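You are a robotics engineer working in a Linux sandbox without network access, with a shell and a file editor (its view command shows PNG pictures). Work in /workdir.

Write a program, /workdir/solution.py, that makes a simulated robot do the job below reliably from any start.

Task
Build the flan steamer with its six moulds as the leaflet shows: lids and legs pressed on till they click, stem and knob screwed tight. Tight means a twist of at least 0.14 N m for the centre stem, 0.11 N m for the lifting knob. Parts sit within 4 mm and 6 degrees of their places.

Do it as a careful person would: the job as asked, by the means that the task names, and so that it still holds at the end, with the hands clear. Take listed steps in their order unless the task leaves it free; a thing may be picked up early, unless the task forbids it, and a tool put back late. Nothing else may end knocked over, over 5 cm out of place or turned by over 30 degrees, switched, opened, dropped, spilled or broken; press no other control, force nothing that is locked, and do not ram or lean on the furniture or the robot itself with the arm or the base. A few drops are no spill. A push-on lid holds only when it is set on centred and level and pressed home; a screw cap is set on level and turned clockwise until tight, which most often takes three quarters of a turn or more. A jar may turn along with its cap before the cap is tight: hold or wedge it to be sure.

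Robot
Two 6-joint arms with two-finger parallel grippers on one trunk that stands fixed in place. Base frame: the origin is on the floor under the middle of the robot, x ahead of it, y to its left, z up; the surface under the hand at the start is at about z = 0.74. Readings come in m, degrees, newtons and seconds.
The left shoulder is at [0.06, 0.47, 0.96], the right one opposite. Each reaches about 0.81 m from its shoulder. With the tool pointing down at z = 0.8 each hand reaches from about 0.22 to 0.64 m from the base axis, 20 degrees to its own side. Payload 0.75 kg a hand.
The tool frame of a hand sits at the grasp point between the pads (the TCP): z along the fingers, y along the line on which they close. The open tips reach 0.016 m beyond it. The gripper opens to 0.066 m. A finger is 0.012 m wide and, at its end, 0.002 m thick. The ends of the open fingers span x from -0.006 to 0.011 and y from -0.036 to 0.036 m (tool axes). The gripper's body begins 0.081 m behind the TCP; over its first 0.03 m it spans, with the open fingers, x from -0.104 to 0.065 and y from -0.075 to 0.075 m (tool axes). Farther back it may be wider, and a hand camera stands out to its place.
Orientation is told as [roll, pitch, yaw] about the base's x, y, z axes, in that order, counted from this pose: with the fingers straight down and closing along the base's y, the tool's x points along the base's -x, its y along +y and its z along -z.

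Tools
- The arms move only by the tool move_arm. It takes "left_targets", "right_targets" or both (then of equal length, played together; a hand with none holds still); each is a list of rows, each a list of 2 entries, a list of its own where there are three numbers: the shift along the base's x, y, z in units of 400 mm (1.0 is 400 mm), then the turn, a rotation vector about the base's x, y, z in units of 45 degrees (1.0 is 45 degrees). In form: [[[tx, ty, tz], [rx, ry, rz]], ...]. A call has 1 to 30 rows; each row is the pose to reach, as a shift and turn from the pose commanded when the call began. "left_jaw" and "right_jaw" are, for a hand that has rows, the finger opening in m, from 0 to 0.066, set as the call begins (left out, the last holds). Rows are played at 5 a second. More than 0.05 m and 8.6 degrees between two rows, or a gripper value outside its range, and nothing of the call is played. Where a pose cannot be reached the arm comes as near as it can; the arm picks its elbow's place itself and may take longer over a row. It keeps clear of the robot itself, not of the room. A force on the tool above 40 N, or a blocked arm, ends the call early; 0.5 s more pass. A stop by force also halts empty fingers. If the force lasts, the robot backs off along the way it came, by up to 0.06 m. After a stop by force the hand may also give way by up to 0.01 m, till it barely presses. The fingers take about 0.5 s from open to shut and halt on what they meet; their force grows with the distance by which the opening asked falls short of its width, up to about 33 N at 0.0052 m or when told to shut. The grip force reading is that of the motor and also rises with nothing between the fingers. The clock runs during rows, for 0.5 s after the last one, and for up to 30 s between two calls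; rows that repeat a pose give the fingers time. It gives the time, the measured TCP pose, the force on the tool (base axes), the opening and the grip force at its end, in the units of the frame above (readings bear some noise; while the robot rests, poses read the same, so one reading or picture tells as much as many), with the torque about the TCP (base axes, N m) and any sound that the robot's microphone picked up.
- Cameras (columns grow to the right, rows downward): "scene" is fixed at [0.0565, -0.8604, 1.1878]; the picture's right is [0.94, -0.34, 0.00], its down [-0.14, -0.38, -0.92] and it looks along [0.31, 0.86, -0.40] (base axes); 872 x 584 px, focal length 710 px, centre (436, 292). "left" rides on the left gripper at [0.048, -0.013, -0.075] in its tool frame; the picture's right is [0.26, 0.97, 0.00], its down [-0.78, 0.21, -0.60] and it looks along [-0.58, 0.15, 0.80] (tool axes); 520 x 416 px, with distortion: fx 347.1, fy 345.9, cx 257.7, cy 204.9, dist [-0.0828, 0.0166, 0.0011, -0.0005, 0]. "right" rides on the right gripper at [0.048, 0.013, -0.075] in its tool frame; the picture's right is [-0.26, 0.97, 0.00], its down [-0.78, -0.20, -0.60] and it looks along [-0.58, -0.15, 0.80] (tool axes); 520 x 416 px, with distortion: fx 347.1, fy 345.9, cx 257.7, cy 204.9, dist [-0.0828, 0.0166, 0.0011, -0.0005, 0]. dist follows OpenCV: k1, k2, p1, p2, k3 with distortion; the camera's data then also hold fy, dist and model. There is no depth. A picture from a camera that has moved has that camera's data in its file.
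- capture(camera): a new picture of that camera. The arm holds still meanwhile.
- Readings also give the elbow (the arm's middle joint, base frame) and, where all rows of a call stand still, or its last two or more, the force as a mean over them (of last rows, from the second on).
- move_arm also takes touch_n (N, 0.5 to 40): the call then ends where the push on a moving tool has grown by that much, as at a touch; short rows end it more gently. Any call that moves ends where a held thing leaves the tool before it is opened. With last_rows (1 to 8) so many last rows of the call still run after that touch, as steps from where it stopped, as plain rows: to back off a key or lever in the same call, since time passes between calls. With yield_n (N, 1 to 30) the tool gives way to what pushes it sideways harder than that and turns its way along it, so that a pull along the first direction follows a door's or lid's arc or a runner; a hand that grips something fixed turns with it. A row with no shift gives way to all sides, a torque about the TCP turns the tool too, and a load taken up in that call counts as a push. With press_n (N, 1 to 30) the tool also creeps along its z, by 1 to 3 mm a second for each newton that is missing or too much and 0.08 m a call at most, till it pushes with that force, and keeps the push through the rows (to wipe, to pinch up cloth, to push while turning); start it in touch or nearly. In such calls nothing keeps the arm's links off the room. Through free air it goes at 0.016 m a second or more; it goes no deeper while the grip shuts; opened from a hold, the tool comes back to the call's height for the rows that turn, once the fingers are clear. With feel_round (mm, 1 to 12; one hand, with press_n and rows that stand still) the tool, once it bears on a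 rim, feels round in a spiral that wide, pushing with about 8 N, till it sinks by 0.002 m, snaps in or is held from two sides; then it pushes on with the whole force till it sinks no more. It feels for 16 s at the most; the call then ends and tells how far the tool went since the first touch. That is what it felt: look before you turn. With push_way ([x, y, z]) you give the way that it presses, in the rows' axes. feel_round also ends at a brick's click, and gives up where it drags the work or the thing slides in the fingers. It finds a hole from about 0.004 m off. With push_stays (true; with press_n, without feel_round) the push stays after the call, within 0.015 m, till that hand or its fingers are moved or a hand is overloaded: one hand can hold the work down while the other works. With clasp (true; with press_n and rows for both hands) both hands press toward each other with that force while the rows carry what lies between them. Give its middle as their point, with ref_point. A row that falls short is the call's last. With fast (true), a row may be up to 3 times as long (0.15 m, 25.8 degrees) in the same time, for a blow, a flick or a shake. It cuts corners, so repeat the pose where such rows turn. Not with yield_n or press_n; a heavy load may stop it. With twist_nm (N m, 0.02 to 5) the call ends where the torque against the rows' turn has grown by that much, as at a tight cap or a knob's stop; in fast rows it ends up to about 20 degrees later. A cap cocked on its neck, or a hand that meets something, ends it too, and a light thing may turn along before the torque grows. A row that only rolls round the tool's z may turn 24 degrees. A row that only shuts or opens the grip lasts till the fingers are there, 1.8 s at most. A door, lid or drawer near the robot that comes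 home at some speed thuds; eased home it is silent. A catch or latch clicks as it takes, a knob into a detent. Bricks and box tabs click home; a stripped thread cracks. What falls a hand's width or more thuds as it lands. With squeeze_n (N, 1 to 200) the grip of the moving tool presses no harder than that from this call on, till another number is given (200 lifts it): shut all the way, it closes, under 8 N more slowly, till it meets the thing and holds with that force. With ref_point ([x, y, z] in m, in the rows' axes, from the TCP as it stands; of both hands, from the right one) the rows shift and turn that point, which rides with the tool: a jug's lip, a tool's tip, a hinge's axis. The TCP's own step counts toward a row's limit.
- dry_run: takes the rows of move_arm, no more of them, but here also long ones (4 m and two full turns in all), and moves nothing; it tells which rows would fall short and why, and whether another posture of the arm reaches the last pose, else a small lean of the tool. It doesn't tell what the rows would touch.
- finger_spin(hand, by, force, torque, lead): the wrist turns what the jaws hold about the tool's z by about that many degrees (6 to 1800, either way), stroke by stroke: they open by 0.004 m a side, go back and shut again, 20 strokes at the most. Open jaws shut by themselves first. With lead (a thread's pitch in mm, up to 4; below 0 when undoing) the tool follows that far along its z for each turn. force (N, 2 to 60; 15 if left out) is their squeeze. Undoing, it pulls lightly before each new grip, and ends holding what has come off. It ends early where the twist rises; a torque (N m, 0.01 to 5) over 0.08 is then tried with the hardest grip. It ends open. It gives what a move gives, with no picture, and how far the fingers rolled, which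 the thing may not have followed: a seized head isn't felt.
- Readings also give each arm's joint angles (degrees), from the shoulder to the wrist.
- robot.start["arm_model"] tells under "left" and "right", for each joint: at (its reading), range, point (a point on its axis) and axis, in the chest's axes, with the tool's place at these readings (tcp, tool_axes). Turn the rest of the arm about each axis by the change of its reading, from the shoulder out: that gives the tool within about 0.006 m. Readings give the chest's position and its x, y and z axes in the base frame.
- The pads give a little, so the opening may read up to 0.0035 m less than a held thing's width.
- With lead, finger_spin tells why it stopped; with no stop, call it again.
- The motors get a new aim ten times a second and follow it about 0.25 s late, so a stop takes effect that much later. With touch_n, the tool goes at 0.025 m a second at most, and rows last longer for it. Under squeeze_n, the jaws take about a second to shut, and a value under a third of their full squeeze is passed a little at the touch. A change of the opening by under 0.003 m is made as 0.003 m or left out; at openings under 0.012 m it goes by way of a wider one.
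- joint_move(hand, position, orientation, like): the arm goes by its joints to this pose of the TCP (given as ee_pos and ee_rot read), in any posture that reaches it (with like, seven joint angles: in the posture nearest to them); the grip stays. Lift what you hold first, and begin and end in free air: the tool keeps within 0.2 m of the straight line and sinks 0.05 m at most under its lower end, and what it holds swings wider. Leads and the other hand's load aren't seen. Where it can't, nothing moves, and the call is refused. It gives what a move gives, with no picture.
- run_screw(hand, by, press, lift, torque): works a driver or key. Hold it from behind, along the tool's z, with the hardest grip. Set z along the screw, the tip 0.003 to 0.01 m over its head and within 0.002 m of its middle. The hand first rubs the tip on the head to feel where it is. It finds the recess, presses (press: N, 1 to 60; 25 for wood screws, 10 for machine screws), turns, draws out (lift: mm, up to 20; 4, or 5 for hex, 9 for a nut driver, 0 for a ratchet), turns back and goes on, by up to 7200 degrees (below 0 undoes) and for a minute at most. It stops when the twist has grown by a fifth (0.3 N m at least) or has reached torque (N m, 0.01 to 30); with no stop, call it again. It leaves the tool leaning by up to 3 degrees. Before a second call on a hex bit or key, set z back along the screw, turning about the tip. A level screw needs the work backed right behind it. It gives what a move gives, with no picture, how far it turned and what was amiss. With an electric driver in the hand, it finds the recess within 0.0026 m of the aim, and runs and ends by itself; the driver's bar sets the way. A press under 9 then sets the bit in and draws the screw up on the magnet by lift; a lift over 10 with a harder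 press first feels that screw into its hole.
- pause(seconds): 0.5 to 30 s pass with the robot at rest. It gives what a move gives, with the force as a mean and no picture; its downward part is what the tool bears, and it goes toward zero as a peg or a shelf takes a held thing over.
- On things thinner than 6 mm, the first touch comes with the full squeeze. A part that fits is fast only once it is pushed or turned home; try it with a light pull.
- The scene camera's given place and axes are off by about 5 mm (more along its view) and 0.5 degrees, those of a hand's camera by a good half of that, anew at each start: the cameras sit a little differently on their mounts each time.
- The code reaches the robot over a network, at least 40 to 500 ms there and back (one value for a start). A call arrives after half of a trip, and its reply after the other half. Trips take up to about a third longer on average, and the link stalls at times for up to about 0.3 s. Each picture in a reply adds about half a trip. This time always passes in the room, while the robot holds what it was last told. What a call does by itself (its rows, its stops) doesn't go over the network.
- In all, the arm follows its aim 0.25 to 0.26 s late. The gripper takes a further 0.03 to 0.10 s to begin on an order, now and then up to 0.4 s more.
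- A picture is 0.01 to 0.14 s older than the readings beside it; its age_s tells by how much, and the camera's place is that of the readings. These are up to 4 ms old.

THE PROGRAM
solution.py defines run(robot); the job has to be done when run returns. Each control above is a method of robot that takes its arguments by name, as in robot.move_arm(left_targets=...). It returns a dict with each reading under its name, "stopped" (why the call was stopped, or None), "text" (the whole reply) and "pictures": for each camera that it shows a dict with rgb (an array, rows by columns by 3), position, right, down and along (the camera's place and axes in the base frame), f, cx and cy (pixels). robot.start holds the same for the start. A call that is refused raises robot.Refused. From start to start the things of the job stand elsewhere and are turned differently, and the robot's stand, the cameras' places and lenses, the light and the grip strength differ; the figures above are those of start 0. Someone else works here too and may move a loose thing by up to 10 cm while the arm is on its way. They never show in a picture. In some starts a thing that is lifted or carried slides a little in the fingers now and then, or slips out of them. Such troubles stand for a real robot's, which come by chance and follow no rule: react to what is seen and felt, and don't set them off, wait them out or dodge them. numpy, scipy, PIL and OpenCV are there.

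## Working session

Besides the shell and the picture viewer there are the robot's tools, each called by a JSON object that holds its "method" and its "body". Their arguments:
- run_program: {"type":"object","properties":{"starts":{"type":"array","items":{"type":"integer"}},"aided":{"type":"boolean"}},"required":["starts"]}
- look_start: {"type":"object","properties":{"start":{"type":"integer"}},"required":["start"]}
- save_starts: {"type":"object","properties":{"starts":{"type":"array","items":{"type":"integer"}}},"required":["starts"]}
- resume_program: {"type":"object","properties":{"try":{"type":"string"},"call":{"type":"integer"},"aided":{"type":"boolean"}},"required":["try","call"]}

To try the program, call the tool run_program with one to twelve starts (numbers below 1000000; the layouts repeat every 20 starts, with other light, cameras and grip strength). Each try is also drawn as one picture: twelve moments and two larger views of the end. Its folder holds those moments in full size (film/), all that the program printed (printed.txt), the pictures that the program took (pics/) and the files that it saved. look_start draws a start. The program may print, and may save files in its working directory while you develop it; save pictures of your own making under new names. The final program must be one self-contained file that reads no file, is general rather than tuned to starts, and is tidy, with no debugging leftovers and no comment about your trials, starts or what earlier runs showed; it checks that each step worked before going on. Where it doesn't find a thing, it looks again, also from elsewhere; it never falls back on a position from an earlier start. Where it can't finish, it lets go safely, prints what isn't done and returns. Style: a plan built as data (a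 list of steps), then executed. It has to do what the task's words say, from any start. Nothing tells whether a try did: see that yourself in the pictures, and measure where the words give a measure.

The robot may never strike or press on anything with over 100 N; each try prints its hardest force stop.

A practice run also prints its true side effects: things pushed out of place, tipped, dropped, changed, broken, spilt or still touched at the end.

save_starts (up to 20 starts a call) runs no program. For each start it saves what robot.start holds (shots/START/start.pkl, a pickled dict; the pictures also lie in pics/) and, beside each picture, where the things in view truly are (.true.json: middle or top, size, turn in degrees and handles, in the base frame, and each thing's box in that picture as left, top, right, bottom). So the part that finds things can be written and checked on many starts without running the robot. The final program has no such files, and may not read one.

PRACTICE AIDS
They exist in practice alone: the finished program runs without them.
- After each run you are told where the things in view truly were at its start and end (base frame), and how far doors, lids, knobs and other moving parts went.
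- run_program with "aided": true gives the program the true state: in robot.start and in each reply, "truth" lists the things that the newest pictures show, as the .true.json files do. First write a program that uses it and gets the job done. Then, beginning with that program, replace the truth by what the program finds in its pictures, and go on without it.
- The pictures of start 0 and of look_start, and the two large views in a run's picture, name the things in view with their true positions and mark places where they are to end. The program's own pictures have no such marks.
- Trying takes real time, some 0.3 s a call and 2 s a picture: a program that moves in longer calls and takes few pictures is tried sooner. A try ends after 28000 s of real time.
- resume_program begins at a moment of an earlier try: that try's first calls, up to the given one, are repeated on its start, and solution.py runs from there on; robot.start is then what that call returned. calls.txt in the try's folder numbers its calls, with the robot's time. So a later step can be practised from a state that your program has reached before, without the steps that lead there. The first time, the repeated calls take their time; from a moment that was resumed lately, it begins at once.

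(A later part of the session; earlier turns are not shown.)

```bash
cd /workdir; cat src/30_vision.py
```

```text
# ---------------------------------------------------------------- pictures

def sample(image, uv):
    """The image's values at pixel positions of any shape; zero outside it."""
    flat = uv.reshape(-1, 2).astype(np.float32)
    count, width = len(flat), 4096 if len(flat) > 4096 else max(len(flat), 1)
    flat = np.resize(flat, (max(1, -(-count // width)), width, 2))
    values = cv2.remap(image, flat, None, cv2.INTER_LINEAR)
    return values.reshape(-1, *image.shape[2:])[:count].reshape(uv.shape[:-1] + image.shape[2:])


def picture_pose(picture):
    axes = np.c_[picture["right"], picture["down"], picture["along"]]
    return frame(picture["position"], Rotation.from_matrix(axes).as_matrix())


class View:
    """One picture, with its lens, its edge maps and the node that carries the camera."""

    def __init__(self, picture, camera, opening):
        self.camera = camera
        self.reading = picture_pose(picture) @ inverse(camera.local)
        self.rgb = np.asarray(picture["rgb"])
        self.focal = np.array([picture["f"], picture.get("fy", picture["f"])])
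        self.centre = np.array([picture["cx"], picture["cy"]])
        self.dist = np.array(picture.get("dist", np.zeros(5)))
        self.smooth = cv2.GaussianBlur(self.rgb.astype(np.float32), (0, 0), 0.7)
        levels = np.sqrt(self.smooth + 12) * 22
        gx, gy = cv2.Scharr(levels, -1, 1, 0) / 32, cv2.Scharr(levels, -1, 0, 1) / 32
        self.tensor = np.dstack([(gx * gx).sum(2), (gx * gy).sum(2), (gy * gy).sum(2)])
        self.floor = max(3.0, 1.6 * np.sqrt(np.median(self.tensor[..., 0] + self.tensor[..., 2])))
        self.inside = np.pad(np.ones(np.subtract(self.rgb.shape[:2], 6), np.float32), 3)
        self.clear, self.opening = self.inside.copy(), opening
        self.fields = {}

    def recalled(self):
        """Sets the arm's reading to the one that it had for this picture."""
        self.camera.parent.read(self.reading)
        return self

    def project(self, points, pose=None):
        pose = self.camera.pose() if pose is None else pose
        local = (points - pose[:3, 3]) @ pose[:3, :3]
        depth = np.maximum(local[..., 2], MM)
        x, y = np.clip(local[..., 0] / depth, -1.6, 1.6), np.clip(local[..., 1] / depth, -1.6, 1.6)
        k1, k2, p1, p2 = self.dist[:4]
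        r2 = x * x + y * y
        radial = 1 + r2 * (k1 + r2 * k2)
        return np.stack([x * radial + 2 * p1 * x * y + p2 * (r2 + 2 * x * x),
                         y * radial + p1 * (r2 + 2 * y * y) + 2 * p2 * x * y], -1) * self.focal + self.centre

    def shows(self, points):
        """Which points are in the picture and not behind a finger."""
        uv = self.project(points)
        between_pads = np.abs(apply(inverse(self.camera.parent.pose()), points)[:, 1]) < self.opening / 2 + 2 * MM
        return np.where(between_pads, sample(self.inside, uv), sample(self.clear, uv)) > 0.99

    def project_edges(self, points, tangents, pose=None):
        """Pixel positions and unit normals of edge points."""
        pose = self.camera.pose() if pose is None else pose
        uv = self.project(points, pose)
        along = self.project(points + 1e-4 * tangents, pose) - uv
        along /= norm(along)[..., None] + 1e-12
        return uv, np.stack([along[..., 1], -along[..., 0]], -1)

    def agreement(self, uv, normals, blur):
        """About 1 where the picture has an edge across the normal, 0 in blank or cluttered places."""
        if blur not in self.fields:
            xx, xy, yy = cv2.split(self.tensor)
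            peak = cv2.dilate(xx + yy, np.ones((3, 3), np.uint8))
            weight = self.clear * ((xx + yy) / (peak + 1e-6)) ** 2 / (peak + (1.5 * self.floor) ** 2)
            field = np.dstack([(xx - yy) * weight, 2 * xy * weight])
            self.fields[blur] = cv2.GaussianBlur(field, (0, 0), blur) * np.hypot(1, 1.5 * blur)
        values = sample(self.fields[blur], uv)
        nx, ny = normals[..., 0], normals[..., 1]
        return np.minimum(values[..., 0] * (nx * nx - ny * ny) + values[..., 1] * 2 * nx * ny, 1)

    def nearest_edges(self, uv, normals, reach):
        """For each point the offset along its normal to the best edge nearby, and how sure it is."""
        offsets = np.arange(-reach - 0.5, reach + 0.51, 0.5)
        t = sample(self.tensor, uv[:, None] + offsets[:, None] * normals[:, None])
        nx, ny = normals[:, :1], normals[:, 1:]
        across = np.maximum(t[..., 0] * nx * nx + 2 * t[..., 1] * nx * ny + t[..., 2] * ny * ny, 0)
        aligned = across > 0.75 * (t[..., 0] + t[..., 2])
        g = cv2.blur(np.sqrt(across), (3, 1))
        mid = g[:, 1:-1]
        peaks = (mid > g[:, :-2]) & (mid >= g[:, 2:]) & (mid > self.floor) & aligned[:, 1:-1]
        merit = peaks * np.minimum(mid, 5 * self.floor) * np.exp(-(offsets[1:-1] / reach) ** 2)
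        rows, best = np.arange(len(uv)), merit.argmax(1) + 1
        a, b, c = g[rows, best - 1], g[rows, best], g[rows, best + 1]
        offset = offsets[best] + np.clip(0.25 * (a - c) / np.minimum(a - 2 * b + c, -1e-6), -0.5, 0.5)
        return offset, (merit.max(1) > 0) * np.minimum(b / (3 * self.floor), 1)


# ---------------------------------------------------------------- what is known, and how well

class Belief:
    """Mean and covariance of small corrections to all poses and to the arms' readings."""

    def __init__(self):
        self.x = np.zeros(0)
        self.cov = np.zeros((0, 0))

    def add(self, sigmas):
        span = slice(len(self.x), len(self.x) + len(sigmas))
        self.x = np.r_[self.x, np.zeros(len(sigmas))]
        self.cov = np.pad(self.cov, (0, len(sigmas)))
        self.loosen(span, sigmas)
        return span

    def loosen(self, span, sigmas):
        self.cov[span, span] += np.diag(np.square(sigmas))

    def fade(self, span, keep, sigmas):
        """Keeps only this share of what is known about the span."""
        self.x[span] *= keep
        self.cov[span, :] *= keep
        self.cov[:, span] *= keep
        self.loosen(span, np.sqrt(1 - keep ** 2) * np.asarray(sigmas))

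    def solve(self, prior, jacobian, residual, weight):
        """Best state for measurements linearised at the present one, and the covariance it takes off."""
        used = np.flatnonzero(np.abs(jacobian).sum(0))
        j = jacobian[:, used]
        info = j.T @ (j * weight[:, None])
        spread = self.cov[:, used]
        mix = np.linalg.inv(np.eye(len(used)) + info @ spread[used])
        pull = mix @ (j.T @ (weight * (j @ (self.x - prior)[used] - residual)))
        return prior + spread @ pull, spread @ mix @ info @ spread.T, pull @ spread[used] @ pull


def spread(across, along, tip, turn):
    """Sigmas of a pose in its own axes, from mm and degrees."""
    return np.array([across * MM, across * MM, along * MM, tip * DEG, tip * DEG, turn * DEG])


class Node:
    """A frame that stands in the room or rides on another one."""

    def __init__(self, belief, parent, local, sigmas):
        self.belief, self.parent, self.local = belief, parent, local
        self.span = belief.add(sigmas)

    def relative(self):
        return self.local @ small_move(self.belief.x[self.span])

    def pose(self):
        return self.parent.pose() @ self.relative() if self.parent else self.relative()

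    def place(self):
        return self.pose()[:3, 3]

    def jacobian(self):
        j = self.parent.jacobian() if self.parent else np.zeros((6, len(self.belief.x)))
        j[:, self.span] = twists(self.pose())
        return j

    def put(self, parent, local, sigmas):
        self.parent, self.local = parent, local
        self.belief.fade(self.span, 0.0, sigmas)

    def loosen(self, sigmas):
        self.belief.loosen(self.span, sigmas)


class Part(Node):
    def __init__(self, belief, kind, pose, sigmas):
        super().__init__(belief, None, pose, sigmas)
        self.kind, self.shape = kind, SHAPES[kind]


class Tool:
    """An arm's true tool frame: the read joints plus fixed offsets, flex under weight, and play."""

    OFFSET = DEG * np.array([1.0, 1.2, 1.8, 3.0, 2.5, 3.0])
    FLEX = DEG * np.array([0.01, 0.8, 1.0, 4.0, 5.0, 0.01])
    PLAY = DEG * np.array([0.05, 0.06, 0.08, 0.15, 0.15, 0.15])

    def __init__(self, belief, shoulder):
        self.belief, self.shoulder = belief, shoulder
        self.offset, self.flex, self.play = (belief.add(s) for s in (self.OFFSET, self.FLEX, self.PLAY))
        self.q = None

    def load(self, q):
        """Gravity's torque on the joints, in kg m."""
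        pose, axes, points = forward(self.shoulder, q)
        masses = [(0.5, points[2], 2), (0.8, points[3], 3), (0.9, apply(pose, (-0.01, 0, -0.1)), 6)]
        return sum(mass * (axes * np.cross(at - points, -UP)).sum(1) * (np.arange(6) < joints)
                   for mass, at, joints in masses)

    def read(self, pose):
        q = joints_for(self.shoulder, pose)
        if self.q is not None:
            self.belief.fade(self.play, np.exp(-np.abs(q - self.q).max() / (15 * DEG)), self.PLAY)
        self.q, self.torque = q, self.load(q)

    def error(self, torque):
        x = self.belief.x
        return x[self.offset] + x[self.flex] * torque + x[self.play]

    def pose(self):
        return forward(self.shoulder, self.q + self.error(self.torque))[0]

    def jacobian(self):
        _, axes, points = forward(self.shoulder, self.q + self.error(self.torque))
        j = np.zeros((6, len(self.belief.x)))
        j[:, self.offset] = j[:, self.play] = np.c_[np.cross(points, axes), axes].T
        j[:, self.flex] = j[:, self.play] * self.torque
        return j

    def reading_for(self, pose):
        """The joint readings at which the tool truly has this pose; None if out of reach."""
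        q = joints_for(self.shoulder, pose)
        return None if q is None else q - self.error(self.load(q))


# ---------------------------------------------------------------- fitting edges

def outline(view, part, others=(), pixels=3.0, pose=None):
    """The part's edges that the view can see: points and tangents in its frame, and weights."""
    pose = part.pose() if pose is None else pose
    eye = view.camera.place()
    middle = apply(pose, (0, 0, part.shape.height / 2))
    step = pixels * norm(eye - middle) / view.focal[0]
    points, tangents, weights = part.shape.edges(apply(inverse(pose), eye), step)
    world = apply(pose, points)
    seen = np.flatnonzero(view.shows(world))
    for thing in [part] + [other for other in others if other is not part]:
        into = inverse(pose if thing is part else thing.pose())
        local, local_eye = apply(into, world[seen]), apply(into, eye)
        size = np.hypot(thing.shape.radius, thing.shape.height / 2)
        ray = local_eye - local
        near = norm(np.cross(ray, local - (0, 0, thing.shape.height / 2))) < size * norm(ray)
        if near.any():
            seen = np.delete(seen, np.flatnonzero(near)[thing.shape.hides(local[near], local_eye)])
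    return points[seen], tangents[seen], weights[seen]


def balanced(weights, normals):
    """Weights that sum to one and keep long straight edges from outvoting the rest."""
    weights = weights / np.sqrt((normals @ normals.T) ** 16 @ weights + 1e-3)
    return weights / weights.sum()


def edge_rows(view, node, points, tangents):
    """Pixels and normals of a node's edge points, and how each pixel moves with the state."""
    pose, camera = node.pose(), view.camera.pose()
    world = apply(pose, points)
    uv, normals = view.project_edges(world, tangents @ pose[:3, :3].T, camera)
    slope = ((view.project(world + 1e-5 * np.eye(3)[:, None], camera) - uv) * normals).sum(2).T / 1e-5
    return uv, normals, np.c_[slope, np.cross(world, slope)] @ (node.jacobian() - view.camera.jacobian())


def refine(view, outlines, prior, reaches=(3, 2, 2, 1.5, 1.5)):
    """Moves the state till the outlines lie on edges. Gives each node's share of matched edge,
    the covariance this takes off, and how surprising the new state is."""
    belief = view.camera.belief
    for reach in reaches:
        rows, shares = [], {}
        for node, (points, tangents, weights) in outlines.items():
            uv, normals, jacobian = edge_rows(view, node, points, tangents)
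            offset, sure = view.nearest_edges(uv, normals, reach)
            trust = weights * sure * min(1.0, 120 / weights.sum())
            rows.append((jacobian, -offset, trust / (1 + (2.5 * offset / reach) ** 2)))
            shares[node] = balanced(weights, normals) @ ((sure > 0) & (np.abs(offset) < 0.9))
        belief.x, gain, surprise = belief.solve(prior, *(np.concatenate(column) for column in zip(*rows)))
    return shares, gain, surprise


def best_shift(view, uv, normals, weights, reach, blur):
    """The shift of an outline in the picture, within reach, that puts most of it on edges."""
    steps = np.arange(-int(reach / blur), int(reach / blur) + 1) * blur
    shifts = np.stack(np.meshgrid(steps, steps), -1).reshape(-1, 2)
    scores = view.agreement(uv + shifts[:, None], normals, blur) @ weights / weights.sum()
    return scores.max(), shifts[scores.argmax()]


def search(view, outlines, prior, tries):
    """Tries states drawn from the belief, each slid to where it matches best; gives the best few."""
    belief = view.camera.belief
    thin = max(1, sum(len(o[0]) for o in outlines.values()) // 130)
    rows = [(*edge_rows(view, node, o[0][::thin], o[1][::thin]), o[2][::thin]) for node, o in outlines.items()]
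    uv, normals, jacobian, weights = (np.concatenate(column) for column in zip(*rows))
    used = np.flatnonzero(np.abs(jacobian).sum(0))
    values, vectors = np.linalg.eigh(belief.cov[np.ix_(used, used)])
    root = vectors * np.sqrt(np.maximum(values, 0))
    doubt = norm(jacobian[:, used] @ root).max()
    blur = 1.0 if doubt < 6 else 2.0
    dice = np.random.default_rng(0)
    found = []
    for k in range(tries if doubt > 1.5 else 1):
        draw = root @ dice.normal(size=len(used)) * (k > 0)
        slide = np.linalg.lstsq(normals, jacobian[:, used] @ draw, rcond=None)[0]
        moved = uv + normals * (jacobian[:, used] @ draw - normals @ slide)[:, None]
        score, shift = best_shift(view, moved, normals, weights, np.clip(3 * doubt, 2, 60), blur)
        found.append((score, ((moved + shift - uv) * normals).sum(1)))
    found.sort(key=lambda entry: -entry[0])
    return [belief.solve(prior, jacobian, -offsets, weights)[0] for _, offsets in found[:4]]


def fit(view, parts, others=(), need=0.55, tries=16):
    """Fits parts that hang together to a view; see fit_outlines."""
    def outlines():
        seen = {part: outline(view, part, others) for part in parts}
        return {part: o for part, o in seen.items() if o[2].sum() > 8}

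    return fit_outlines(view, outlines, need, tries)


def fit_outlines(view, outlines, need, tries):
    """Changes the belief only if the outlines match the view well enough.
    Gives the share of them that matched, or None if too little of them is in view."""
    belief = view.camera.belief
    prior = belief.x.copy()

    def total(seen, shares):
        return np.average([shares[p] for p in seen], weights=[seen[p][2].sum() for p in seen])

    seen = outlines()
    if sum(o[2].sum() for o in seen.values()) < 15:
        return None
    results = []
    for belief.x in search(view, seen, prior, tries):
        shares, _, surprise = refine(view, seen, prior, (4, 3, 2, 1.5))
        results.append((total(seen, shares) - 0.003 * surprise, belief.x))
    belief.x = max(results, key=lambda entry: entry[0])[1]
    seen = outlines() or seen
    shares, gain, surprise = refine(view, seen, prior, (2, 1.5, 1.5))
    share = total(seen, shares) - 0.003 * max(0, surprise - 20)
    if share < need:
        belief.x = prior
    else:
        belief.cov = belief.cov - (gain + gain.T) / 2
    return share
```

```bash
cd /workdir; cat src/35_finding.py src/40_arm.py src/50_room.py
```

```text
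# ---------------------------------------------------------------- finding parts on the table

GRID = 2 * MM
CELL = 20
MAP = np.stack(np.meshgrid(0.16 + GRID * np.arange(19 * CELL), -0.72 + GRID * np.arange(36 * CELL), [TRAY_Z - MM],
                           indexing="ij"), -1)[:, :, 0]
SEAT = Shape([(0, 0, [(0, 7, 0), (26, 7, 0.4), (26.1, 17, 1), (24, 17, 0), (23, 16, 0.4), (23, 10.6, 0.7), (0, 10.6, 0)])])


def evidence(view, shape, area, rest=np.eye(4)):
    """For each place of the map within area: how much of the shape's outline there lies on edges,
    and how much of it is in view. rest is how the shape lies on that place."""
    camera = view.camera.pose()
    eye = camera[:3, 3]
    result = np.zeros((2, *MAP.shape[:2]), np.float32)
    for i, j in itertools.product(range(0, MAP.shape[0], CELL), range(0, MAP.shape[1], CELL)):
        cell = np.s_[i:i + CELL, j:j + CELL]
        middle = MAP[cell].mean((0, 1))
        scale = view.focal[0] / norm(middle - eye)
        if not area[cell].any() or scale < 550 or (middle - eye) @ camera[:3, 2] < 0.6 * norm(middle - eye):
            continue
        pose = shifted(rest, middle)
        local_eye = apply(inverse(pose), eye)
        points, tangents, weights = shape.edges(local_eye, max(4 / scale, 3 * MM))
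        seen = ~shape.hides(points, local_eye)
        points = apply(pose, points[seen])
        uv, normals = view.project_edges(points, tangents[seen] @ pose[:3, :3].T, camera)
        weights = balanced(weights[seen], normals)
        slopes = (view.project(points + MM * np.eye(3)[:2, None], camera) - uv) / MM
        uv = (uv + np.tensordot((MAP[cell] - middle)[..., :2], slopes, 1)).astype(np.float32)
        blur = np.clip(round(1.5 * scale * GRID) / 2, 1.5, 3.0)
        result[(0, *cell)] = view.agreement(uv, normals, blur) @ weights
        result[(1, *cell)] = sample(view.clear, uv) @ weights
    return result


def score_map(views, shape, area, rest=np.eye(4)):
    """How well the views together show the shape at each place: about 0.6 where it is, 0.2 elsewhere."""
    matched = seen = 0
    for view in views:
        maps = evidence(view.recalled(), shape, area, rest)
        matched, seen = matched + cv2.dilate(maps[0], np.ones((3, 3), np.uint8)), seen + maps[1]
    return area * matched / (seen + 0.3)


def spider_map(seats):
    """From the score of single seats, the best score of three round each place, and their turn."""
    seats = cv2.dilate(seats, np.ones((3, 3), np.uint8))
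    turns = np.arange(-60, 60, 3) * DEG
    scores = np.array([sum(np.roll(seats, -np.round((rot_z(turn) @ seat)[:2] * MM / GRID).astype(int), (0, 1))
                           for seat in SEATS) / 3 for turn in turns])
    return scores.max(0), turns[scores.argmax(0)]


def peaks(scores, count, apart):
    """The map's best places, as (score, index), no two of them nearer than apart."""
    scores, found = cv2.GaussianBlur(scores.astype(np.float32), (0, 0), 0.8), []
    for _ in range(count):
        index = np.unravel_index(scores.argmax(), scores.shape)
        found.append((scores[index], index))
        scores[norm(MAP - MAP[index]) < apart] = 0
    return found


def table_picture(views):
    """The table's colours from above, one pixel for each place of the map."""
    layers = []
    for view in views:
        camera = view.recalled().camera.pose()
        uv, rays = view.project(MAP), MAP - camera[:3, 3]
        seen = (sample(view.clear, uv) > 0.99) & (rays @ camera[:3, 2] > 0.6 * norm(rays))
        layers.append(np.where(seen[..., None], sample(view.smooth, uv), np.inf))
    layers = np.sort(layers, 0)
    middle = np.isfinite(layers).sum(0, keepdims=True) // 2
    return np.nan_to_num(np.take_along_axis(layers, np.minimum(middle, len(views) - 1), 0)[0], posinf=0)


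def patches(mask, least_area):
    """Convex outlines of the mask's large patches, as (column, row) corners, largest first."""
    mask = cv2.morphologyEx(mask.astype(np.uint8), cv2.MORPH_OPEN, np.ones((5, 5), np.uint8))
    found = cv2.findContours(mask, cv2.RETR_EXTERNAL, cv2.CHAIN_APPROX_SIMPLE)[0]
    return [cv2.convexHull(c)[:, 0] for c in sorted(found, key=cv2.contourArea, reverse=True)
            if cv2.contourArea(c) * GRID ** 2 > least_area]


def depth_inside(outlines):
    """For each place of the map, how far inside the outlines it is; below zero outside."""
    mask = np.zeros(MAP.shape[:2], np.uint8)
    for corners in outlines:
        cv2.fillConvexPoly(mask, corners, 1)
    return GRID * (cv2.distanceTransform(mask, cv2.DIST_L2, 5) - cv2.distanceTransform(1 - mask, cv2.DIST_L2, 5))


def on_map(layer, points):
    return sample(layer, ((points - MAP[0, 0]) / GRID)[..., 1::-1])
# ---------------------------------------------------------------- the arms

OPEN = 0.066


class Trouble(Exception):
    """A step did not go as planned."""


def read_pose(reply, hand):
    turn = Rotation.from_euler("xyz", reply[hand + "_ee_rot"], degrees=True).as_matrix()
    return frame(reply[hand + "_ee_pos"], turn @ FINGERS_DOWN)


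def between(a, b, share, pivot=0.0):
    """A pose part of the way from a to b; the point pivot behind the TCP goes straight."""
    turn = rot_exp(share * rot_log(b[:3, :3] @ a[:3, :3].T)) @ a[:3, :3]
    start, end = apply(a, (0, 0, -pivot)), apply(b, (0, 0, -pivot))
    return frame(start + share * (end - start) + turn[:, 2] * pivot, turn)


def rows_needed(a, b, step, angle):
    turned = norm(rot_log(b[:3, :3] @ a[:3, :3].T))
    return max(1, int(np.ceil(max(norm(b[:3, 3] - a[:3, 3]) / step, turned / angle))))


class Arm:
    """Moves one hand to true poses, leading each joint by its friction and sag."""

    def __init__(self, robot, belief, hand):
        start = robot.start
        self.robot, self.belief, self.hand = robot, belief, hand
        self.shoulder = np.array(start["arm_model"][hand]["point"][1]) + start["chest position"]
        self.tool = Tool(belief, self.shoulder)
        self.aim = read_pose(start, hand)
        self.mount = inverse(self.aim) @ picture_pose(start["pictures"][hand])
        self.camera = Node(belief, self.tool, self.mount, spread(2.5, 3.0, 0.25, 0.25))
        self.lead_trim = np.zeros((2, 6))
        self.note(start)

    def note(self, reply):
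        self.reply = reply
        self.width = reply[self.hand + "_grip_width"]
        self.force = np.array(reply[self.hand + "_force"])
        self.tool.read(read_pose(reply, self.hand))

    def pose(self):
        return self.tool.pose()

    def heading(self, point):
        return bearing(point - self.shoulder)

    def lead(self, q):
        """How far the aim must be from each joint for it to move down (row 0) or up (row 1)."""
        load = self.tool.load(q)
        return self.lead_trim + DEG * np.array([[-0.17, -0.25 - 2.4 * load[1], -0.1 - 2.0 * load[2], -0.2, -0.15, -0.2],
                                                [0.17, -0.25, 0.1, 0.2, 0.25, 0.2]])

    def joint_aim(self):
        return joints_for(self.shoulder, self.aim)

    def take_aim(self, pose=None):
        """Gives the arm an absolute aim, so that the aim is known again."""
        pose = forward(self.shoulder, self.tool.q + self.lead(self.tool.q).mean(0))[0] if pose is None else pose
        angles = Rotation.from_matrix(pose[:3, :3] @ FINGERS_DOWN).as_euler("xyz", degrees=True)
        self.note(self.robot.joint_move(hand=self.hand, position=pose[:3, 3].tolist(), orientation=angles.tolist()))
        self.aim = pose

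    def play(self, aims, jaw=None, **options):
        """Plays joint aims as rows. Gives False if the robot stopped early."""
        poses = [self.aim]
        for aim in aims:
            last, pose = poses[-1], forward(self.shoulder, aim)[0]
            n = rows_needed(last, pose, 0.048, 8.3 * DEG)
            poses += [between(last, pose, (k + 1) / n) for k in range(n)]
        if jaw is not None:
            options[self.hand + "_jaw"] = float(np.clip(jaw, 0, OPEN))
        for first in range(1, len(poses), 30):
            batch = poses[first:first + 30]
            options[self.hand + "_targets"] = [[((p - self.aim)[:3, 3] / 0.4).tolist(),
                                                (rot_log(p[:3, :3] @ self.aim[:3, :3].T) / (45 * DEG)).tolist()]
                                               for p in batch]
            self.note(self.robot.move_arm(**options))
            self.aim = batch[-1]
            if self.reply["stopped"] or "out of reach" in self.reply["text"]:
                return False
        return True

    def follow(self, poses, rest=1, learn=True, **options):
        """Takes the tool through true poses, one a row."""
        path = [self.tool.q] + [self.tool.reading_for(pose) for pose in poses]
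        if any(q is None for q in path):
            raise Trouble("a place is out of reach")
        aims, bias, way = [], self.joint_aim() - self.tool.q, np.zeros(6)
        for before, q in zip(path, path[1:]):
            low, high = self.lead(q)
            moving = np.abs(q - before) > 0.012 * DEG
            new = np.where(moving, np.where(q > before, high, low), np.clip(bias, low, high))
            if not aims and np.abs(new - bias).max() > 0.3 * DEG:
                aims.append(before + bias + 0.8 * (new - bias))
            step = q - before
            way = np.where(way * step > 0, way + step, np.where(moving, step, way))
            bias = new
            aims.append(q + bias)
        done = self.play(aims + aims[-1:] * rest, **options)
        if done and learn:
            miss = np.clip(path[-1] - self.tool.q, -0.5 * DEG, 0.5 * DEG)
            went = (self.tool.q - path[0]) * way > 0
            self.lead_trim += 0.4 * miss * [way < -0.1 * DEG, way > 0.1 * DEG] * np.where(went, 1, 0.5)
        return done

    def go(self, pose, step=0.04, **options):
        """A straight move of the tool."""
        here = self.pose()
        n = rows_needed(here, pose, step, 7.5 * DEG)
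        return self.follow([between(here, pose, (k + 1) / n) for k in range(n)], **options)

    def finger_corners(self):
        spans = np.array([[[0, self.width / 2, 0]], [[0, -self.width / 2, 0]]])
        return (FINGERS + spans) * (1, SIDE[self.hand], 1)

    def look(self, mask=True):
        """A new view from the hand's camera, without the fingers."""
        picture = self.robot.capture(camera=self.hand)["pictures"][self.hand]
        view = View(picture, self.camera, self.width).recalled()
        for corners in self.finger_corners() if mask else ():
            outer = corners[0] + 0.6 * (corners[0] - corners[1])
            for piece in (np.vstack([corners[:4], outer, corners[-2:]]), corners[3:]):
                hull = cv2.convexHull(view.project(piece, self.camera.relative()).round().astype(np.int32))
                cv2.fillConvexPoly(view.clear, hull, 0)
                cv2.polylines(view.clear, [hull], True, 0, 9)
        return view

    def fit_fingers(self, view):
        """Learns where the camera sits from the open fingers' outline in an unmasked view."""
        points, tangents = [], []
        for corners in self.finger_corners():
            for a, b, n in zip(corners, corners[1:], (30, 6, 40)):
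                points.append(a + np.linspace(0.1, 0.9, n)[:, None] * (b - a))
                tangents.append(np.tile((b - a) / norm(b - a), (n, 1)))
        lines = np.vstack(points), np.vstack(tangents), np.ones(152)
        return fit_outlines(view, lambda: {self.tool: lines}, 0.7, 40)




# ---------------------------------------------------------------- the room

COUNTS = {"base": 1, "shelf": 1, "lid": 6, "mould": 6, "stem": 1, "knob": 1, "leg": 3}
EVERYWHERE = np.ones(MAP.shape[:2], bool)


def doubt(kind, across, along, tip, turn):
    """Sigmas of a part's pose; the turn of a round part does not count."""
    return spread(across, along, tip, turn if kind in ("base", "shelf", "knob") else 0.001)


class Room:
    """What has been found: the parts, the trays and the leaflet."""

    def __init__(self, belief):
        self.belief = belief
        self.lost = [Part(belief, kind, np.eye(4), np.zeros(6)) for kind, n in COUNTS.items() for _ in range(n)]
        self.parts = []
        self.in_tray = self.in_table = self.leaflet = None

    def read_table(self, views):
        """Finds the blue trays, the table between them, and the foot of the white leaflet."""
        red, _, blue = cv2.split(table_picture(views) + 1)
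        blueness = (blue - red) / (blue + red)
        trays = patches(blueness > 0.12, 0.025)[:2]
        if len(trays) < 2:
            return False
        self.in_tray = depth_inside(trays)
        self.in_table = depth_inside([cv2.convexHull(np.vstack(trays))])
        wood = np.median(blueness[(self.in_table > 0) & (self.in_tray < 0)])
        behind = (self.in_table < 0) & (MAP[..., 0] > MAP[self.in_table > 0][:, 0].mean())
        for corners in patches(behind & (blueness > wood / 2) & (red > 70), 0.01)[:1]:
            ends = MAP[cv2.approxPolyDP(corners, 5, True)[:, 0, 1], cv2.approxPolyDP(corners, 5, True)[:, 0, 0]]
            left, right = max(zip(ends, np.roll(ends, 1, 0)), key=lambda pair: pair[0][1] - pair[1][1])
            self.leaflet = frame((left + right) / 2, rot_z(bearing(left - right) - np.pi / 2)), norm(left - right) / 2
        return True

    def floor(self, point):
        """The height of what a thing stands on there, and how sure that is in mm."""
        depth = -1.0 if self.in_tray is None else on_map(self.in_tray, point)
        return (TRAY_Z if depth > 0 else TABLE_Z), (0.3 if abs(depth) > 0.012 else 2.0)

    def vacant(self, kind):
        """The places of the map where a part of this kind has room."""
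        free = EVERYWHERE.copy()
        for part in self.parts:
            for centre, radius in zip(apply(part.pose(), part.shape.columns[:, :3]), part.shape.columns[:, 3]):
                free &= norm(MAP[..., :2] - centre[:2]) > radius + min(SHAPES[kind].radius, 0.03) - 5 * MM
        return free

    def candidates(self, kind, views, area, count):
        area = area & self.vacant(kind)
        if kind in ("base", "shelf"):
            around = cv2.dilate(area.astype(np.uint8), np.ones((55, 55), np.uint8)) > 0
            scores, turns = spider_map(score_map(views, SEAT, around))
        else:
            scores, turns = score_map(views, SHAPES[kind], area), np.zeros(area.shape)
        return [frame((*MAP[index][:2], self.floor(MAP[index])[0]), rot_z(turns[index]))
                for score, index in peaks(scores * area, count, 0.015) if score > 0.1]

    def try_at(self, part, pose, views, across):
        """Fits the part near a pose to the views; gives how well they bear it out."""
        part.put(None, pose, doubt(part.kind, across, self.floor(pose[:3, 3])[1], 0.1, 15 if part.kind == "knob" else 4))
        shares = [fit(view.recalled(), [part], self.parts, 0.5, int(4 * across)) for view in views]
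        shares = [share for share in shares if share is not None]
        return sum(shares) / (len(shares) + 0.15)

    def locate(self, kind, views, area=EVERYWHERE, across=3.0):
        """Looks in the views for the lost parts of a kind."""
        lost = [part for part in self.lost if part.kind == kind]
        poses = self.candidates(kind, views, area, 2 * len(lost) + 4) if lost else []
        for need in (0.68, 0.52):
            doubtful = []
            for pose in poses:
                if not lost:
                    return
                known = self.belief.x.copy(), self.belief.cov.copy()
                share = self.try_at(lost[0], pose, views, across)
                print(kind, '%.2f' % share, end=' ')  # DEV
                if share > need and on_map(self.vacant(kind).astype(np.float32), lost[0].place()) > 0.5:
                    self.lost.remove(lost[0])
                    self.parts.append(lost.pop(0))
                else:
                    self.belief.x, self.belief.cov = known
                    doubtful += [(share, pose)] if share > 0.52 else []
            poses = [pose for _, pose in sorted(doubtful, key=lambda entry: -entry[0])]
```

```bash
cd /workdir; cat src/90_dev.py build.sh ex/lib.py ex/sk.py ex/e4.py ex/e5.py; cat dev.py f1.py mont.py
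```

```text
# ---------------------------------------------------------------- DEV ONLY
import pickle, time, traceback
class Recorder:
    def __init__(s, robot):
        s.robot=robot; s.start=robot.start; s.Refused=robot.Refused; s.log=[]; s.n=0
    def __getattr__(s, name):
        def call(**kw):
            r=getattr(s.robot,name)(**kw); s.n+=1
            q=dict(r); q['pictures']={c:{**p,'rgb':cv2.imencode('.webp',np.asarray(p['rgb']),[cv2.IMWRITE_WEBP_QUALITY,97])[1]} for c,p in r.get('pictures',{}).items()}
            s.log.append((name,dict(kw),q))
            extra=[l for l in r['text'].split('\n') if not l.startswith(('t:','left_','right_','chest','taken')) and 'joints allow' not in l]
            if extra or r['stopped']: print('  #%d'%s.n,name,'STOP' if r['stopped'] else '',r['stopped'] or '',' | '.join(extra)[:300])
            return r
        return call
    def save(s):
        pickle.dump((s.start,s.log),open('rec.pkl','wb'))
np.set_printoptions(precision=2,suppress=True,linewidth=190)
def draw(view,parts,others=None,k=1,crop=None,flip=True):
    im=cv2.resize(np.ascontiguousarray(view.rgb[...,::-1]),None,fx=k,fy=k,interpolation=cv2.INTER_CUBIC);U=[]
    for c in cv2.findContours((view.clear<.5).astype(np.uint8),cv2.RETR_LIST,cv2.CHAIN_APPROX_SIMPLE)[0]: cv2.polylines(im,[(c*k).astype(np.int32)],True,(0,0,160))
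    for p in parts:
        o=outline(view,p,parts if others is None else others,3.0)
        if len(o[0])==0: continue
        uv=(view.project(apply(p.pose(),o[0]))+.5)*k-.5;U.append(uv)
        for u in uv.round().astype(int):
            if 0<=u[0]<im.shape[1] and 0<=u[1]<im.shape[0]: im[u[1]:u[1]+1+(k>2),u[0]:u[0]+1+(k>2)]=(0,255,0)
    if crop and U:
        U=np.vstack(U);c=(U.min(0)+U.max(0))/2
        im=cv2.getRectSubPix(im,crop,(float(round(c[0])),float(round(c[1]))))
    return im[::-1,::-1].copy() if flip else im
#!/bin/bash
# build.sh [experiment file]: dev build; without argument the final build
cd /workdir
if [ -z "$1" ]; then cat $(ls src/*.py | grep -v 90_dev) > solution.py; else cat src/*.py "$@" > solution.py; fi
python -m py_compile solution.py && wc -l solution.py
def known0(B):
    P={'base':Part(B,'base',frame((.4226,-.0401,.74),rot_z(-12*DEG)),spread(3,.3,.05,2)),'shelf':Part(B,'shelf',frame((.453,-.261,.744)),spread(3,.3,.05,2))}
    for k,L in dict(mould=[(475,245),(475,155),(375,245),(375,155)],lid=[(298,337),(273,245),(273,153),(286,-220),(287,-312),(287,-404)],leg=[(509,-379),(475,-423),(439,-379)]).items():
        for i,(x,y) in enumerate(L): P[k+str(i)]=Part(B,k,frame((x*MM,y*MM,.744)),spread(3,.3,.05,.01))
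    P['stem']=Part(B,'stem',frame((.3895,-.424,.744)),spread(3,.3,.05,.01));P['knob']=Part(B,'knob',frame((.368,-.362,.744),rot_z(22.5*DEG)),spread(3,.3,.05,10))
    return P
def err(a,goal):
    p=a.pose();return 'dp %s dr %s'%((p[:3,3]-goal[:3,3])/MM,rot_log(p[:3,:3]@goal[:3,:3].T)/DEG)
def run(robot):
    robot=Recorder(robot)
    try: main(robot)
    except Exception: traceback.print_exc()
    robot.save()
STIFF=np.array([2.4,5,5,2.4,2.4,1])/DEG
GRIP=dict(base=23.5,mould=34,lid=20,leg=56,shelf=16,stem=128,knob=20)
PADP=np.array([PAD_MIDDLE,0,9*MM])
class Ex:
    def __init__(s,robot):
        s.robot=robot;s.B=Belief();s.A={h:Arm(robot,s.B,h) for h in SIDE};s.P=known0(s.B);s.n=0
    def begin(s):
        for a in s.A.values():
            a.take_aim();print('fingers',a.fit_fingers(a.look(False)))
    def save(s):
        name='state%d.pkl'%s.robot.n;print('SAVED',name)
        T=lambda n:None if n is None else ('tool',[h for h in SIDE if s.A[h].tool is n][0]) if isinstance(n,Tool) else ('part',[k for k in s.P if s.P[k] is n][0])
        pickle.dump(dict(x=s.B.x,cov=s.B.cov,P={k:(T(p.parent),p.local) for k,p in s.P.items()},A={h:(a.aim,a.mount,a.lead_trim) for h,a in s.A.items()}),open(name,'wb'))
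    def restore(s,name):
        d=pickle.load(open(name,'rb'));s.B.x=d['x'];s.B.cov=d['cov']
        for k,(t,l) in d['P'].items(): s.P[k].local=l;s.P[k].parent=None if t is None else s.A[t[1]].tool if t[0]=='tool' else s.P[t[1]]
        for h,a in s.A.items(): a.aim,a.mount,a.lead_trim=d['A'][h];a.camera.local=a.mount
    def see(s,a,names,need=.55):
        v=a.look();r=[(k,fit(v,[s.P[k]],s.P.values(),need,tries=24)) for k in names]
        print(' see',s.n,' '.join('%s %s'%(k,x and '%.2f'%x) for k,x in r));cv2.imwrite('v%02d.png'%s.n,draw(v,list(s.P.values())));s.n+=1;s.v=v;return r[0][1] or 0
    def travel(s,a,goal,z):
        here=a.pose();pts=[here,frame((*here[:2,3],max(z,here[2,3])),here[:3,:3]),frame((*goal[:2,3],max(z,goal[2,3])),goal[:3,:3]),goal];poses=[]
        for p,q in zip(pts,pts[1:]):
            if norm((p-q)[:3].ravel())>1e-4:
                n=rows_needed(p,q,.035,7.5*DEG);poses+=[between(p,q,(k+1)/n) for k in range(n)]
        a.follow(poses,rest=2)
    def settle(s,a,goal,point=np.zeros(3),tol=.6*MM):
        for k in range(7):
            e=apply(a.pose(),point)-apply(goal,point)
            if norm(e[:2])<tol and abs(e[2])<2*MM: break
            a.go(goal,rest=1)
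        print('  settle',k,e/MM)
    def pick(s,a,name,yaw,lean,z=.88,jaw=None,extra=()):
        p=s.P[name];ax=tool_axes(yaw,lean)
        g=lambda up:frame(apply(p.pose(),(0,0,GRIP[p.kind]*MM))-ax@PADP+up*MM*UP,ax)
        jaw=jaw or dict(base=.02,mould=.066,lid=.036,leg=.03,shelf=.038,stem=.042,knob=.058)[p.kind]
        a.play([a.joint_aim()],jaw=jaw)
        s.travel(a,g(50),z)
        if s.see(a,[name,*extra])<.55:
            a.go(shifted(a.pose(),.08*UP));s.see(a,[name]);W=Room.__new__(Room);W.belief=s.B;W.lost=[p];W.parts=[q for q in s.P.values() if q is not p];W.floor=lambda x:(.744,2)
            W.locate(p.kind,[s.v],norm(MAP-p.place())<.13);assert not W.lost;print('refound',p.place());s.travel(a,g(50),z);s.see(a,[name])
        a.go(g(28));s.see(a,[name]);s.settle(a,g(25))
        a.go(g(0),step=.008,rest=2);s.see(a,[name]);print('  at grasp',err(a,g(0)))
        a.play([a.joint_aim()]*3,jaw=0);print('  width',a.width,a.reply[a.hand+'_gripper_force'],a.force)
        assert a.width>.003
        rel=inverse(a.pose())@p.pose();rel[1,3]-=apply(rel,(0,0,GRIP[p.kind]*MM))[1]
        p.put(a.tool,rel,spread(.6,.5,.4,1 if p.kind in('base','shelf','knob') else .01))
        a.go(shifted(a.pose(),.02*UP),step=.008);s.see(a,[name]);print('  held',name,a.width,s.B.x[p.span]*[1e3,1e3,1e3,57,57,57])
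    def goal(s,p,target,yaw,lean,up):
        rel=p.relative();ax=tool_axes(yaw,lean)
        if p.kind in('shelf',): return shifted(target,up*MM*UP)@inverse(rel)
        ax=turn_onto(ax@rel[:3,2],target[:3,2])@ax
        return frame(target[:3,3]+up*MM*UP-ax@rel[:3,3],ax)
    def press(s,a,top,step=4):
        q=a.tool.q;pose,ax,pt=forward(a.shoulder,q);per=(ax*np.cross(pose[:3,3]-pt,-UP)).sum(1)/STIFF;aim=a.joint_aim();p0=a.pose()[:3,3]
        for F in np.arange(step,top+.1,step):
            ok=a.play([aim+F*per]*2);print('  press',F,(a.pose()[:3,3]-p0)/MM,a.force,a.width)
            if not ok: a.take_aim();return
            if 'snap' in a.reply['text']: break
        a.play([aim+F*per*k for k in (.6,.3,0,0)]);print('  relax',(a.pose()[:3,3]-p0)/MM,a.force)
    def place(s,a,name,on,local,yaw,lean,clear,z=.88,press=0,jaw=None,let=True,off=(0,0,0)):
        p=s.P[name];t=lambda:(s.P[on].pose() if on else np.eye(4))@local;g=lambda up:shifted(s.goal(p,t(),yaw,lean,up),np.array(off)*MM);names=[name]+([on] if on else [])+(['base'] if on not in(None,'base') else [])
        s.P['base'].loosen(spread(1.5,0,0,1.5));s.travel(a,g(clear+20),z);s.see(a,names);a.go(g(clear+4));s.see(a,names);s.settle(a,g(clear+3),p.relative()[:3,3])
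        a.go(g(clear-1),step=.003,rest=2);print('  entering',(p.place()-t()[:3,3])/MM,a.force)
        a.go(g(-1),step=.003,rest=2);print('  down',(p.place()-t()[:3,3])/MM,a.force)
        if press: s.press(a,press)
        p.loosen(spread(.7,1.5,1,.01));s.see(a,names);print('  final',(p.place()-t()[:3,3])/MM,tilt(p.pose())/DEG)
        if let: s.release(a,name,on,local,jaw)
    def release(s,a,name,on,local,jaw=None):
        p=s.P[name];a.play([a.joint_aim()]*2,jaw=jaw or min(OPEN,a.width+.016))
        w=p.pose();p.put(s.P[on] if on else None,inverse(s.P[on].pose())@w if on else w,spread(1,1.5,1,1 if p.kind in('base','shelf','knob') else .01))
        a.go(shifted(a.pose(),.035*UP),step=.01);s.see(a,[name]+([on] if on else []));r=inverse(local)@p.relative();print('  placed',name,r[:3,3]/MM,tilt(r)/DEG)
def resume(robot,path):
    robot.start=pickle.load(open('/workdir/shots/0/start.pkl','rb'))
    s=Ex(robot);s.restore(path);r=robot.pause(seconds=.5)
    robot.n+=int(path.split('state')[1][:-4])
    for a in s.A.values(): a.note(r)
    return s

def pinpress(s,a,name,yaw,lean=0):
    p=s.P[name];ax=tool_axes(yaw,lean);g=lambda up:frame(apply(p.pose(),(0,0,.068+up*MM))-ax@(3.7*MM,0,TIP),ax)
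    s.settle(a,g(5));a.go(g(2));a.play([a.joint_aim()]*3,jaw=0);print('  pin',a.width);a.go(g(-1));s.see(a,[name]);s.press(a,36)
    a.play([a.joint_aim()]*2,jaw=.03);a.go(shifted(a.pose(),.03*UP));p.loosen(spread(.5,1.5,.5,0));s.see(a,[name,'base']);print(p.relative()[:3,3]/MM)
def main(robot):
    s=resume(robot,'/workdir/runs/013_start0/state110.pkl');L,R=s.A['left'],s.A['right'];P=s.P
    s.travel(R,frame((.45,-.33,.95),tool_axes(0*DEG)),.95);s.see(R,['shelf','leg0','leg1','leg2','stem'])
    for k,(y1,y2) in enumerate(((90,20),(90,40),(90,60))):
        n='leg%d'%k;s.pick(R,n,y1*DEG,0,z=.96)
        s.place(R,n,'base',frame(PEGS[k]*MM+(0,0,.013)),y2*DEG,0,9,z=.96,press=12)
        pinpress(s,R,n,y2*DEG)
    s.save()
VIEWS=[(.30,.15,.98,30,0),(.42,.22,.97,75,0),(.40,.10,.96,0,0),(.36,.12,.98,-70,0),(.28,.25,1.0,0,-10),(.47,.36,1.0,0,0),(.46,.32,1.0,-125,0),(.28,.45,1.0,0,-10)]
def main(robot):
    B=Belief();A={h:Arm(robot,B,h) for h in SIDE}
    for h,a in A.items():
        a.take_aim();a.look(False)
    A['left'].go(frame((.28,.40,1.02),tool_axes(0)))
    for h in ('right','left'):
        a=A[h];s=SIDE[h]
        for x,y,z,yaw,lean in VIEWS:
            a.go(frame((x,-s*y,z),tool_axes(s*yaw*DEG,lean*DEG)),rest=2);a.look()
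import glob,pickle,sys,time,json
for f in sorted(glob.glob('/workdir/src/*.py')): exec(compile(open(f).read(),f,'exec'))
from mont import mont
def load(run):
    start,log=pickle.load(open(run+'/rec.pkl','rb'))
    for n,kw,r in log:
        for p in r['pictures'].values(): p['rgb']=cv2.imdecode(p['rgb'],1)
    return start,log
def truth(s):
    T={};K={'steamer base':'base','pudding mould':'mould','mould lid':'lid','steamer shelf':'shelf','shelf leg':'leg'}
    for f in glob.glob('/workdir/shots/%d/pics/*.true.json'%(s%20)):
        for t in json.load(open(f))['things']: T[tuple(t['centre'])]=(K.get(t['name'],t['name']),np.array(t['centre']),t['yaw'])
    T=list(T.values());l=max([t[1] for t in T if t[0]=='leg'],key=lambda p:p[0])
    return T+[('leg',l+(-.07,0,0),0),('stem',l+(-.12,-.045,0),0)]
class Replay:
    def __init__(s,run): s.start,s.log=load(run);s.pics={h:[r for n,k,r in s.log if n=='capture' and k['camera']==h] for h in SIDE}
    def capture(s,camera): return s.pics[camera].pop(0)
from dev import *
import io,contextlib
def go(n):
  with contextlib.redirect_stdout(io.StringIO()) as o:
    R=Replay('runs/012_start%d'%n);B=Belief();A={h:Arm(R,B,h) for h in SIDE};T=truth(n);t0=time.time();W=Room(B);print('START',n,end=' ')
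    for a in A.values(): print('f%.2f'%a.fit_fingers(a.look(False)),end=' ')
    V=[A[h].look() for h in ('right','left') for k in range(8)]
    for v in V[:3]:
        W.locate('base',[v],np.abs(MAP[...,1])<.2,20)
        if W.parts: break
    for v in V: fit(v.recalled(),W.parts,tries=60)
    W.read_table(V);print('leaflet',W.leaflet[0][:2,3],'%.0f %.2f'%(bearing(W.leaflet[0][:,0])/DEG,W.leaflet[1]),'%.0fs'%(time.time()-t0))
    for k in COUNTS: W.locate(k,V)
    for p in W.parts:
        t=min(T,key=lambda t:norm(t[1][:2]-p.place()[:2]));d=norm(t[1][:2]-p.place()[:2])*1000
        print('%s%.0f'%(p.kind[:2],d) if d<15 else '%s%s'%(p.kind,p.place()[:2]),end=' ')
    print('lost',[p.kind for p in W.lost],'%.0fs'%(time.time()-t0),end='')
  return o.getvalue()
if __name__=='__main__':
    from multiprocessing import Pool
    for o in Pool(2).imap(go,[int(x) for x in sys.argv[1:]]): print(o)
import sys,cv2,numpy as np,os
def mont(ims,out,cols=3,scale=1.0,labels=None):
    L=[]
    for i,im in enumerate(ims):
        lab=labels[i] if labels else None
        if isinstance(im,str):
            lab=lab or os.path.basename(im); im=cv2.imread(im)
        im=cv2.resize(im,None,fx=scale,fy=scale,interpolation=cv2.INTER_CUBIC if scale>1 else cv2.INTER_AREA)
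        if lab: cv2.putText(im,lab,(4,im.shape[0]-6),cv2.FONT_HERSHEY_SIMPLEX,0.5,(0,255,255),1)
        L.append(im)
    h=max(i.shape[0] for i in L);w=max(i.shape[1] for i in L)
    cols=min(cols,len(L));rows=(len(L)+cols-1)//cols
    M=np.zeros((rows*h,cols*w,3),np.uint8)
    for i,im in enumerate(L): M[i//cols*h:i//cols*h+im.shape[0],i%cols*w:i%cols*w+im.shape[1]]=im
    cv2.imwrite(out,M)
if __name__=='__main__':
    mont(sys.argv[4:],sys.argv[1],int(sys.argv[2]),float(sys.argv[3]))
```

{"method": "resume_program", "body": {"try": "013_start0", "call": 110, "aided": true}}

```text
start 0: the program ran to its end; ended at 355 s after 147 calls; force stops 1, the hardest at 41 N; side effects: none; picture: runs/014_start0/film.png
truly, at the start (base frame, m): steamer base middle [0.423, -0.04, 0.753], turned -102.0 degrees; pudding mould middle [0.644, 0.351, 0.761], turned 42.0 degrees; pudding mould middle [0.475, 0.245, 0.765], turned -90.0 degrees; pudding mould middle [0.475, 0.155, 0.765], turned -90.0 degrees; pudding mould middle [0.342, 0.427, 0.761], turned 44.0 degrees; pudding mould middle [0.375, 0.245, 0.765], turned -90.0 degrees; pudding mould middle [0.375, 0.155, 0.765], turned -90.0 degrees; steamer shelf middle [0.453, -0.261, 0.756], turned -90.0 degrees; mould lid middle [0.298, 0.337, 0.755], turned -13.0 degrees; mould lid middle [0.273, 0.245, 0.755], turned -90.0 degrees; mould lid middle [0.273, 0.153, 0.755], turned -90.0 degrees; mould lid middle [0.286, -0.22, 0.755], turned -90.0 degrees; mould lid middle [0.287, -0.312, 0.755], turned -90.0 degrees; mould lid middle [0.287, -0.404, 0.755], turned -90.0 degrees; shelf leg middle [0.509, -0.379, 0.782], turned -90.0 degrees; shelf leg middle [0.475, -0.423, 0.782], turned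 -90.0 degrees
truly, at the end (base frame, m): steamer base middle [0.3, -0.019, 0.753], turned -103.0 degrees; pudding mould middle [0.644, 0.351, 0.761], turned 42.0 degrees; pudding mould middle [0.475, 0.245, 0.765], turned -90.0 degrees; pudding mould middle [0.475, 0.155, 0.765], turned -90.0 degrees; pudding mould middle [0.342, 0.427, 0.761], turned 44.0 degrees; pudding mould middle [0.375, 0.245, 0.765], turned -90.0 degrees; pudding mould middle [0.336, 0.02, 0.774], turned -105.0 degrees; steamer shelf middle [0.453, -0.261, 0.756], turned -90.0 degrees; mould lid middle [0.298, 0.337, 0.755], turned -13.0 degrees; mould lid middle [0.336, 0.02, 0.8], turned -105.0 degrees; mould lid middle [0.273, 0.153, 0.755], turned -90.0 degrees; mould lid middle [0.286, -0.22, 0.755], turned -90.0 degrees; mould lid middle [0.287, -0.312, 0.755], turned -90.0 degrees; mould lid middle [0.287, -0.404, 0.755], turned -90.0 degrees; shelf leg middle [0.367, -0.034, 0.792], turned -159.0 degrees; shelf leg middle [0.281, 0.046, 0.792], turned -139.0 degrees
.53  8.16] [-1.8 -3.2  2.9]
  #227 move_arm   stops so far: 1, the hardest at 41 N
  down [ 0.2  -0.04  0.75] [-0.5 -0.6 10.2]
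  #228 move_arm   stops so far: 1, the hardest at 41 N
  press 4.0 [0.34 0.85 0.  ] [ 1.6  1.8 14.9] 0.0125
  #229 move_arm   stops so far: 1, the hardest at 41 N
  press 8.0 [ 0.52  1.19 -0.18] [ 1.2  2.1 16.9] 0.0125
  #230 move_arm   stops so far: 1, the hardest at 41 N
  press 12.0 [ 0.34  1.11 -0.16] [ 2.7  4.6 19.4] 0.0125
  #231 move_arm   stops so far: 1, the hardest at 41 N
  relax [0.34 1.11 0.05] [ 0.7 -0.7  9. ]
 see 27 leg2 0.57 base 0.87
  final [1.65 1.8  1.46] 1.213836877035865
  #233 move_arm   stops so far: 1, the hardest at 41 N
  #234 move_arm   stops so far: 1, the hardest at 41 N
 see 28 leg2 0.78 base 0.86
  placed leg2 [0.27 0.24 0.78] 0.08576359302792026
  #236 move_arm   stops so far: 1, the hardest at 41 N
  #237 move_arm   stops so far: 1, the hardest at 41 N
  #238 move_arm   stops so far: 1, the hardest at 41 N
  #239 move_arm   stops so far: 1, the hardest at 41 N
  #240 move_arm   stops so far: 1, the hardest at 41 N
  #241 move_arm   stops so far: 1, the hardest at 41 N
  #242 move_arm   stops so far: 1, the hardest at 41 N
  settle 6 [0.35 0.57 0.34]
  #243 move_arm   stops so far: 1, the hardest at 41 N
  #244 move_arm   stops so far: 1, the hardest at 41 N
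  pin 0.0046
  #245 move_arm   stops so far: 1, the hardest at 41 N
 see 29 leg2 0.76
  #247 move_arm   stops so far: 1, the hardest at 41 N
  press 4.0 [ 0.57  0.57 -0.06] [-1.4 -3.6  8.9] 0.0046
  #248 move_arm   stops so far: 1, the hardest at 41 N
  press 8.0 [ 0.64  1.1  -0.16] [ 0.1 -1.3 10.9] 0.0046
  #249 move_arm   stops so far: 1, the hardest at 41 N
  press 12.0 [ 0.52  1.58 -0.48] [-1.1 -4.1 15.4] 0.0046
  #250 move_arm   stops so far: 1, the hardest at 41 N
  press 16.0 [ 0.74  1.5  -0.56] [-0.7 -1.  18.8] 0.0046
  #251 move_arm   stops so far: 1, the hardest at 41 N
  press 20.0 [ 0.54  1.6  -0.56] [ 0.6 -1.  21.9] 0.0046
  #252 move_arm   stops so far: 1, the hardest at 41 N
  press 24.0 [ 0.54  1.6  -0.66] [ 0.8  1.3 24.8] 0.0046
  #253 move_arm   heard: snap | stops so far: 1, the hardest at 41 N
  press 28.0 [ 0.36  0.39 -1.44] [ 1.4  0.1 27.7] 0.0047
  #254 move_arm   stops so far: 1, the hardest at 41 N
  relax [ 0.28  0.28 -1.24] [-4.2 -9.3  2.6]
  #255 move_arm   stops so far: 1, the hardest at 41 N
  #256 move_arm   stops so far: 1, the hardest at 41 N
 see 30 leg2 0.76 base 0.86
[-34.16 -58.97  13.43]
SAVED state257.pkl
```

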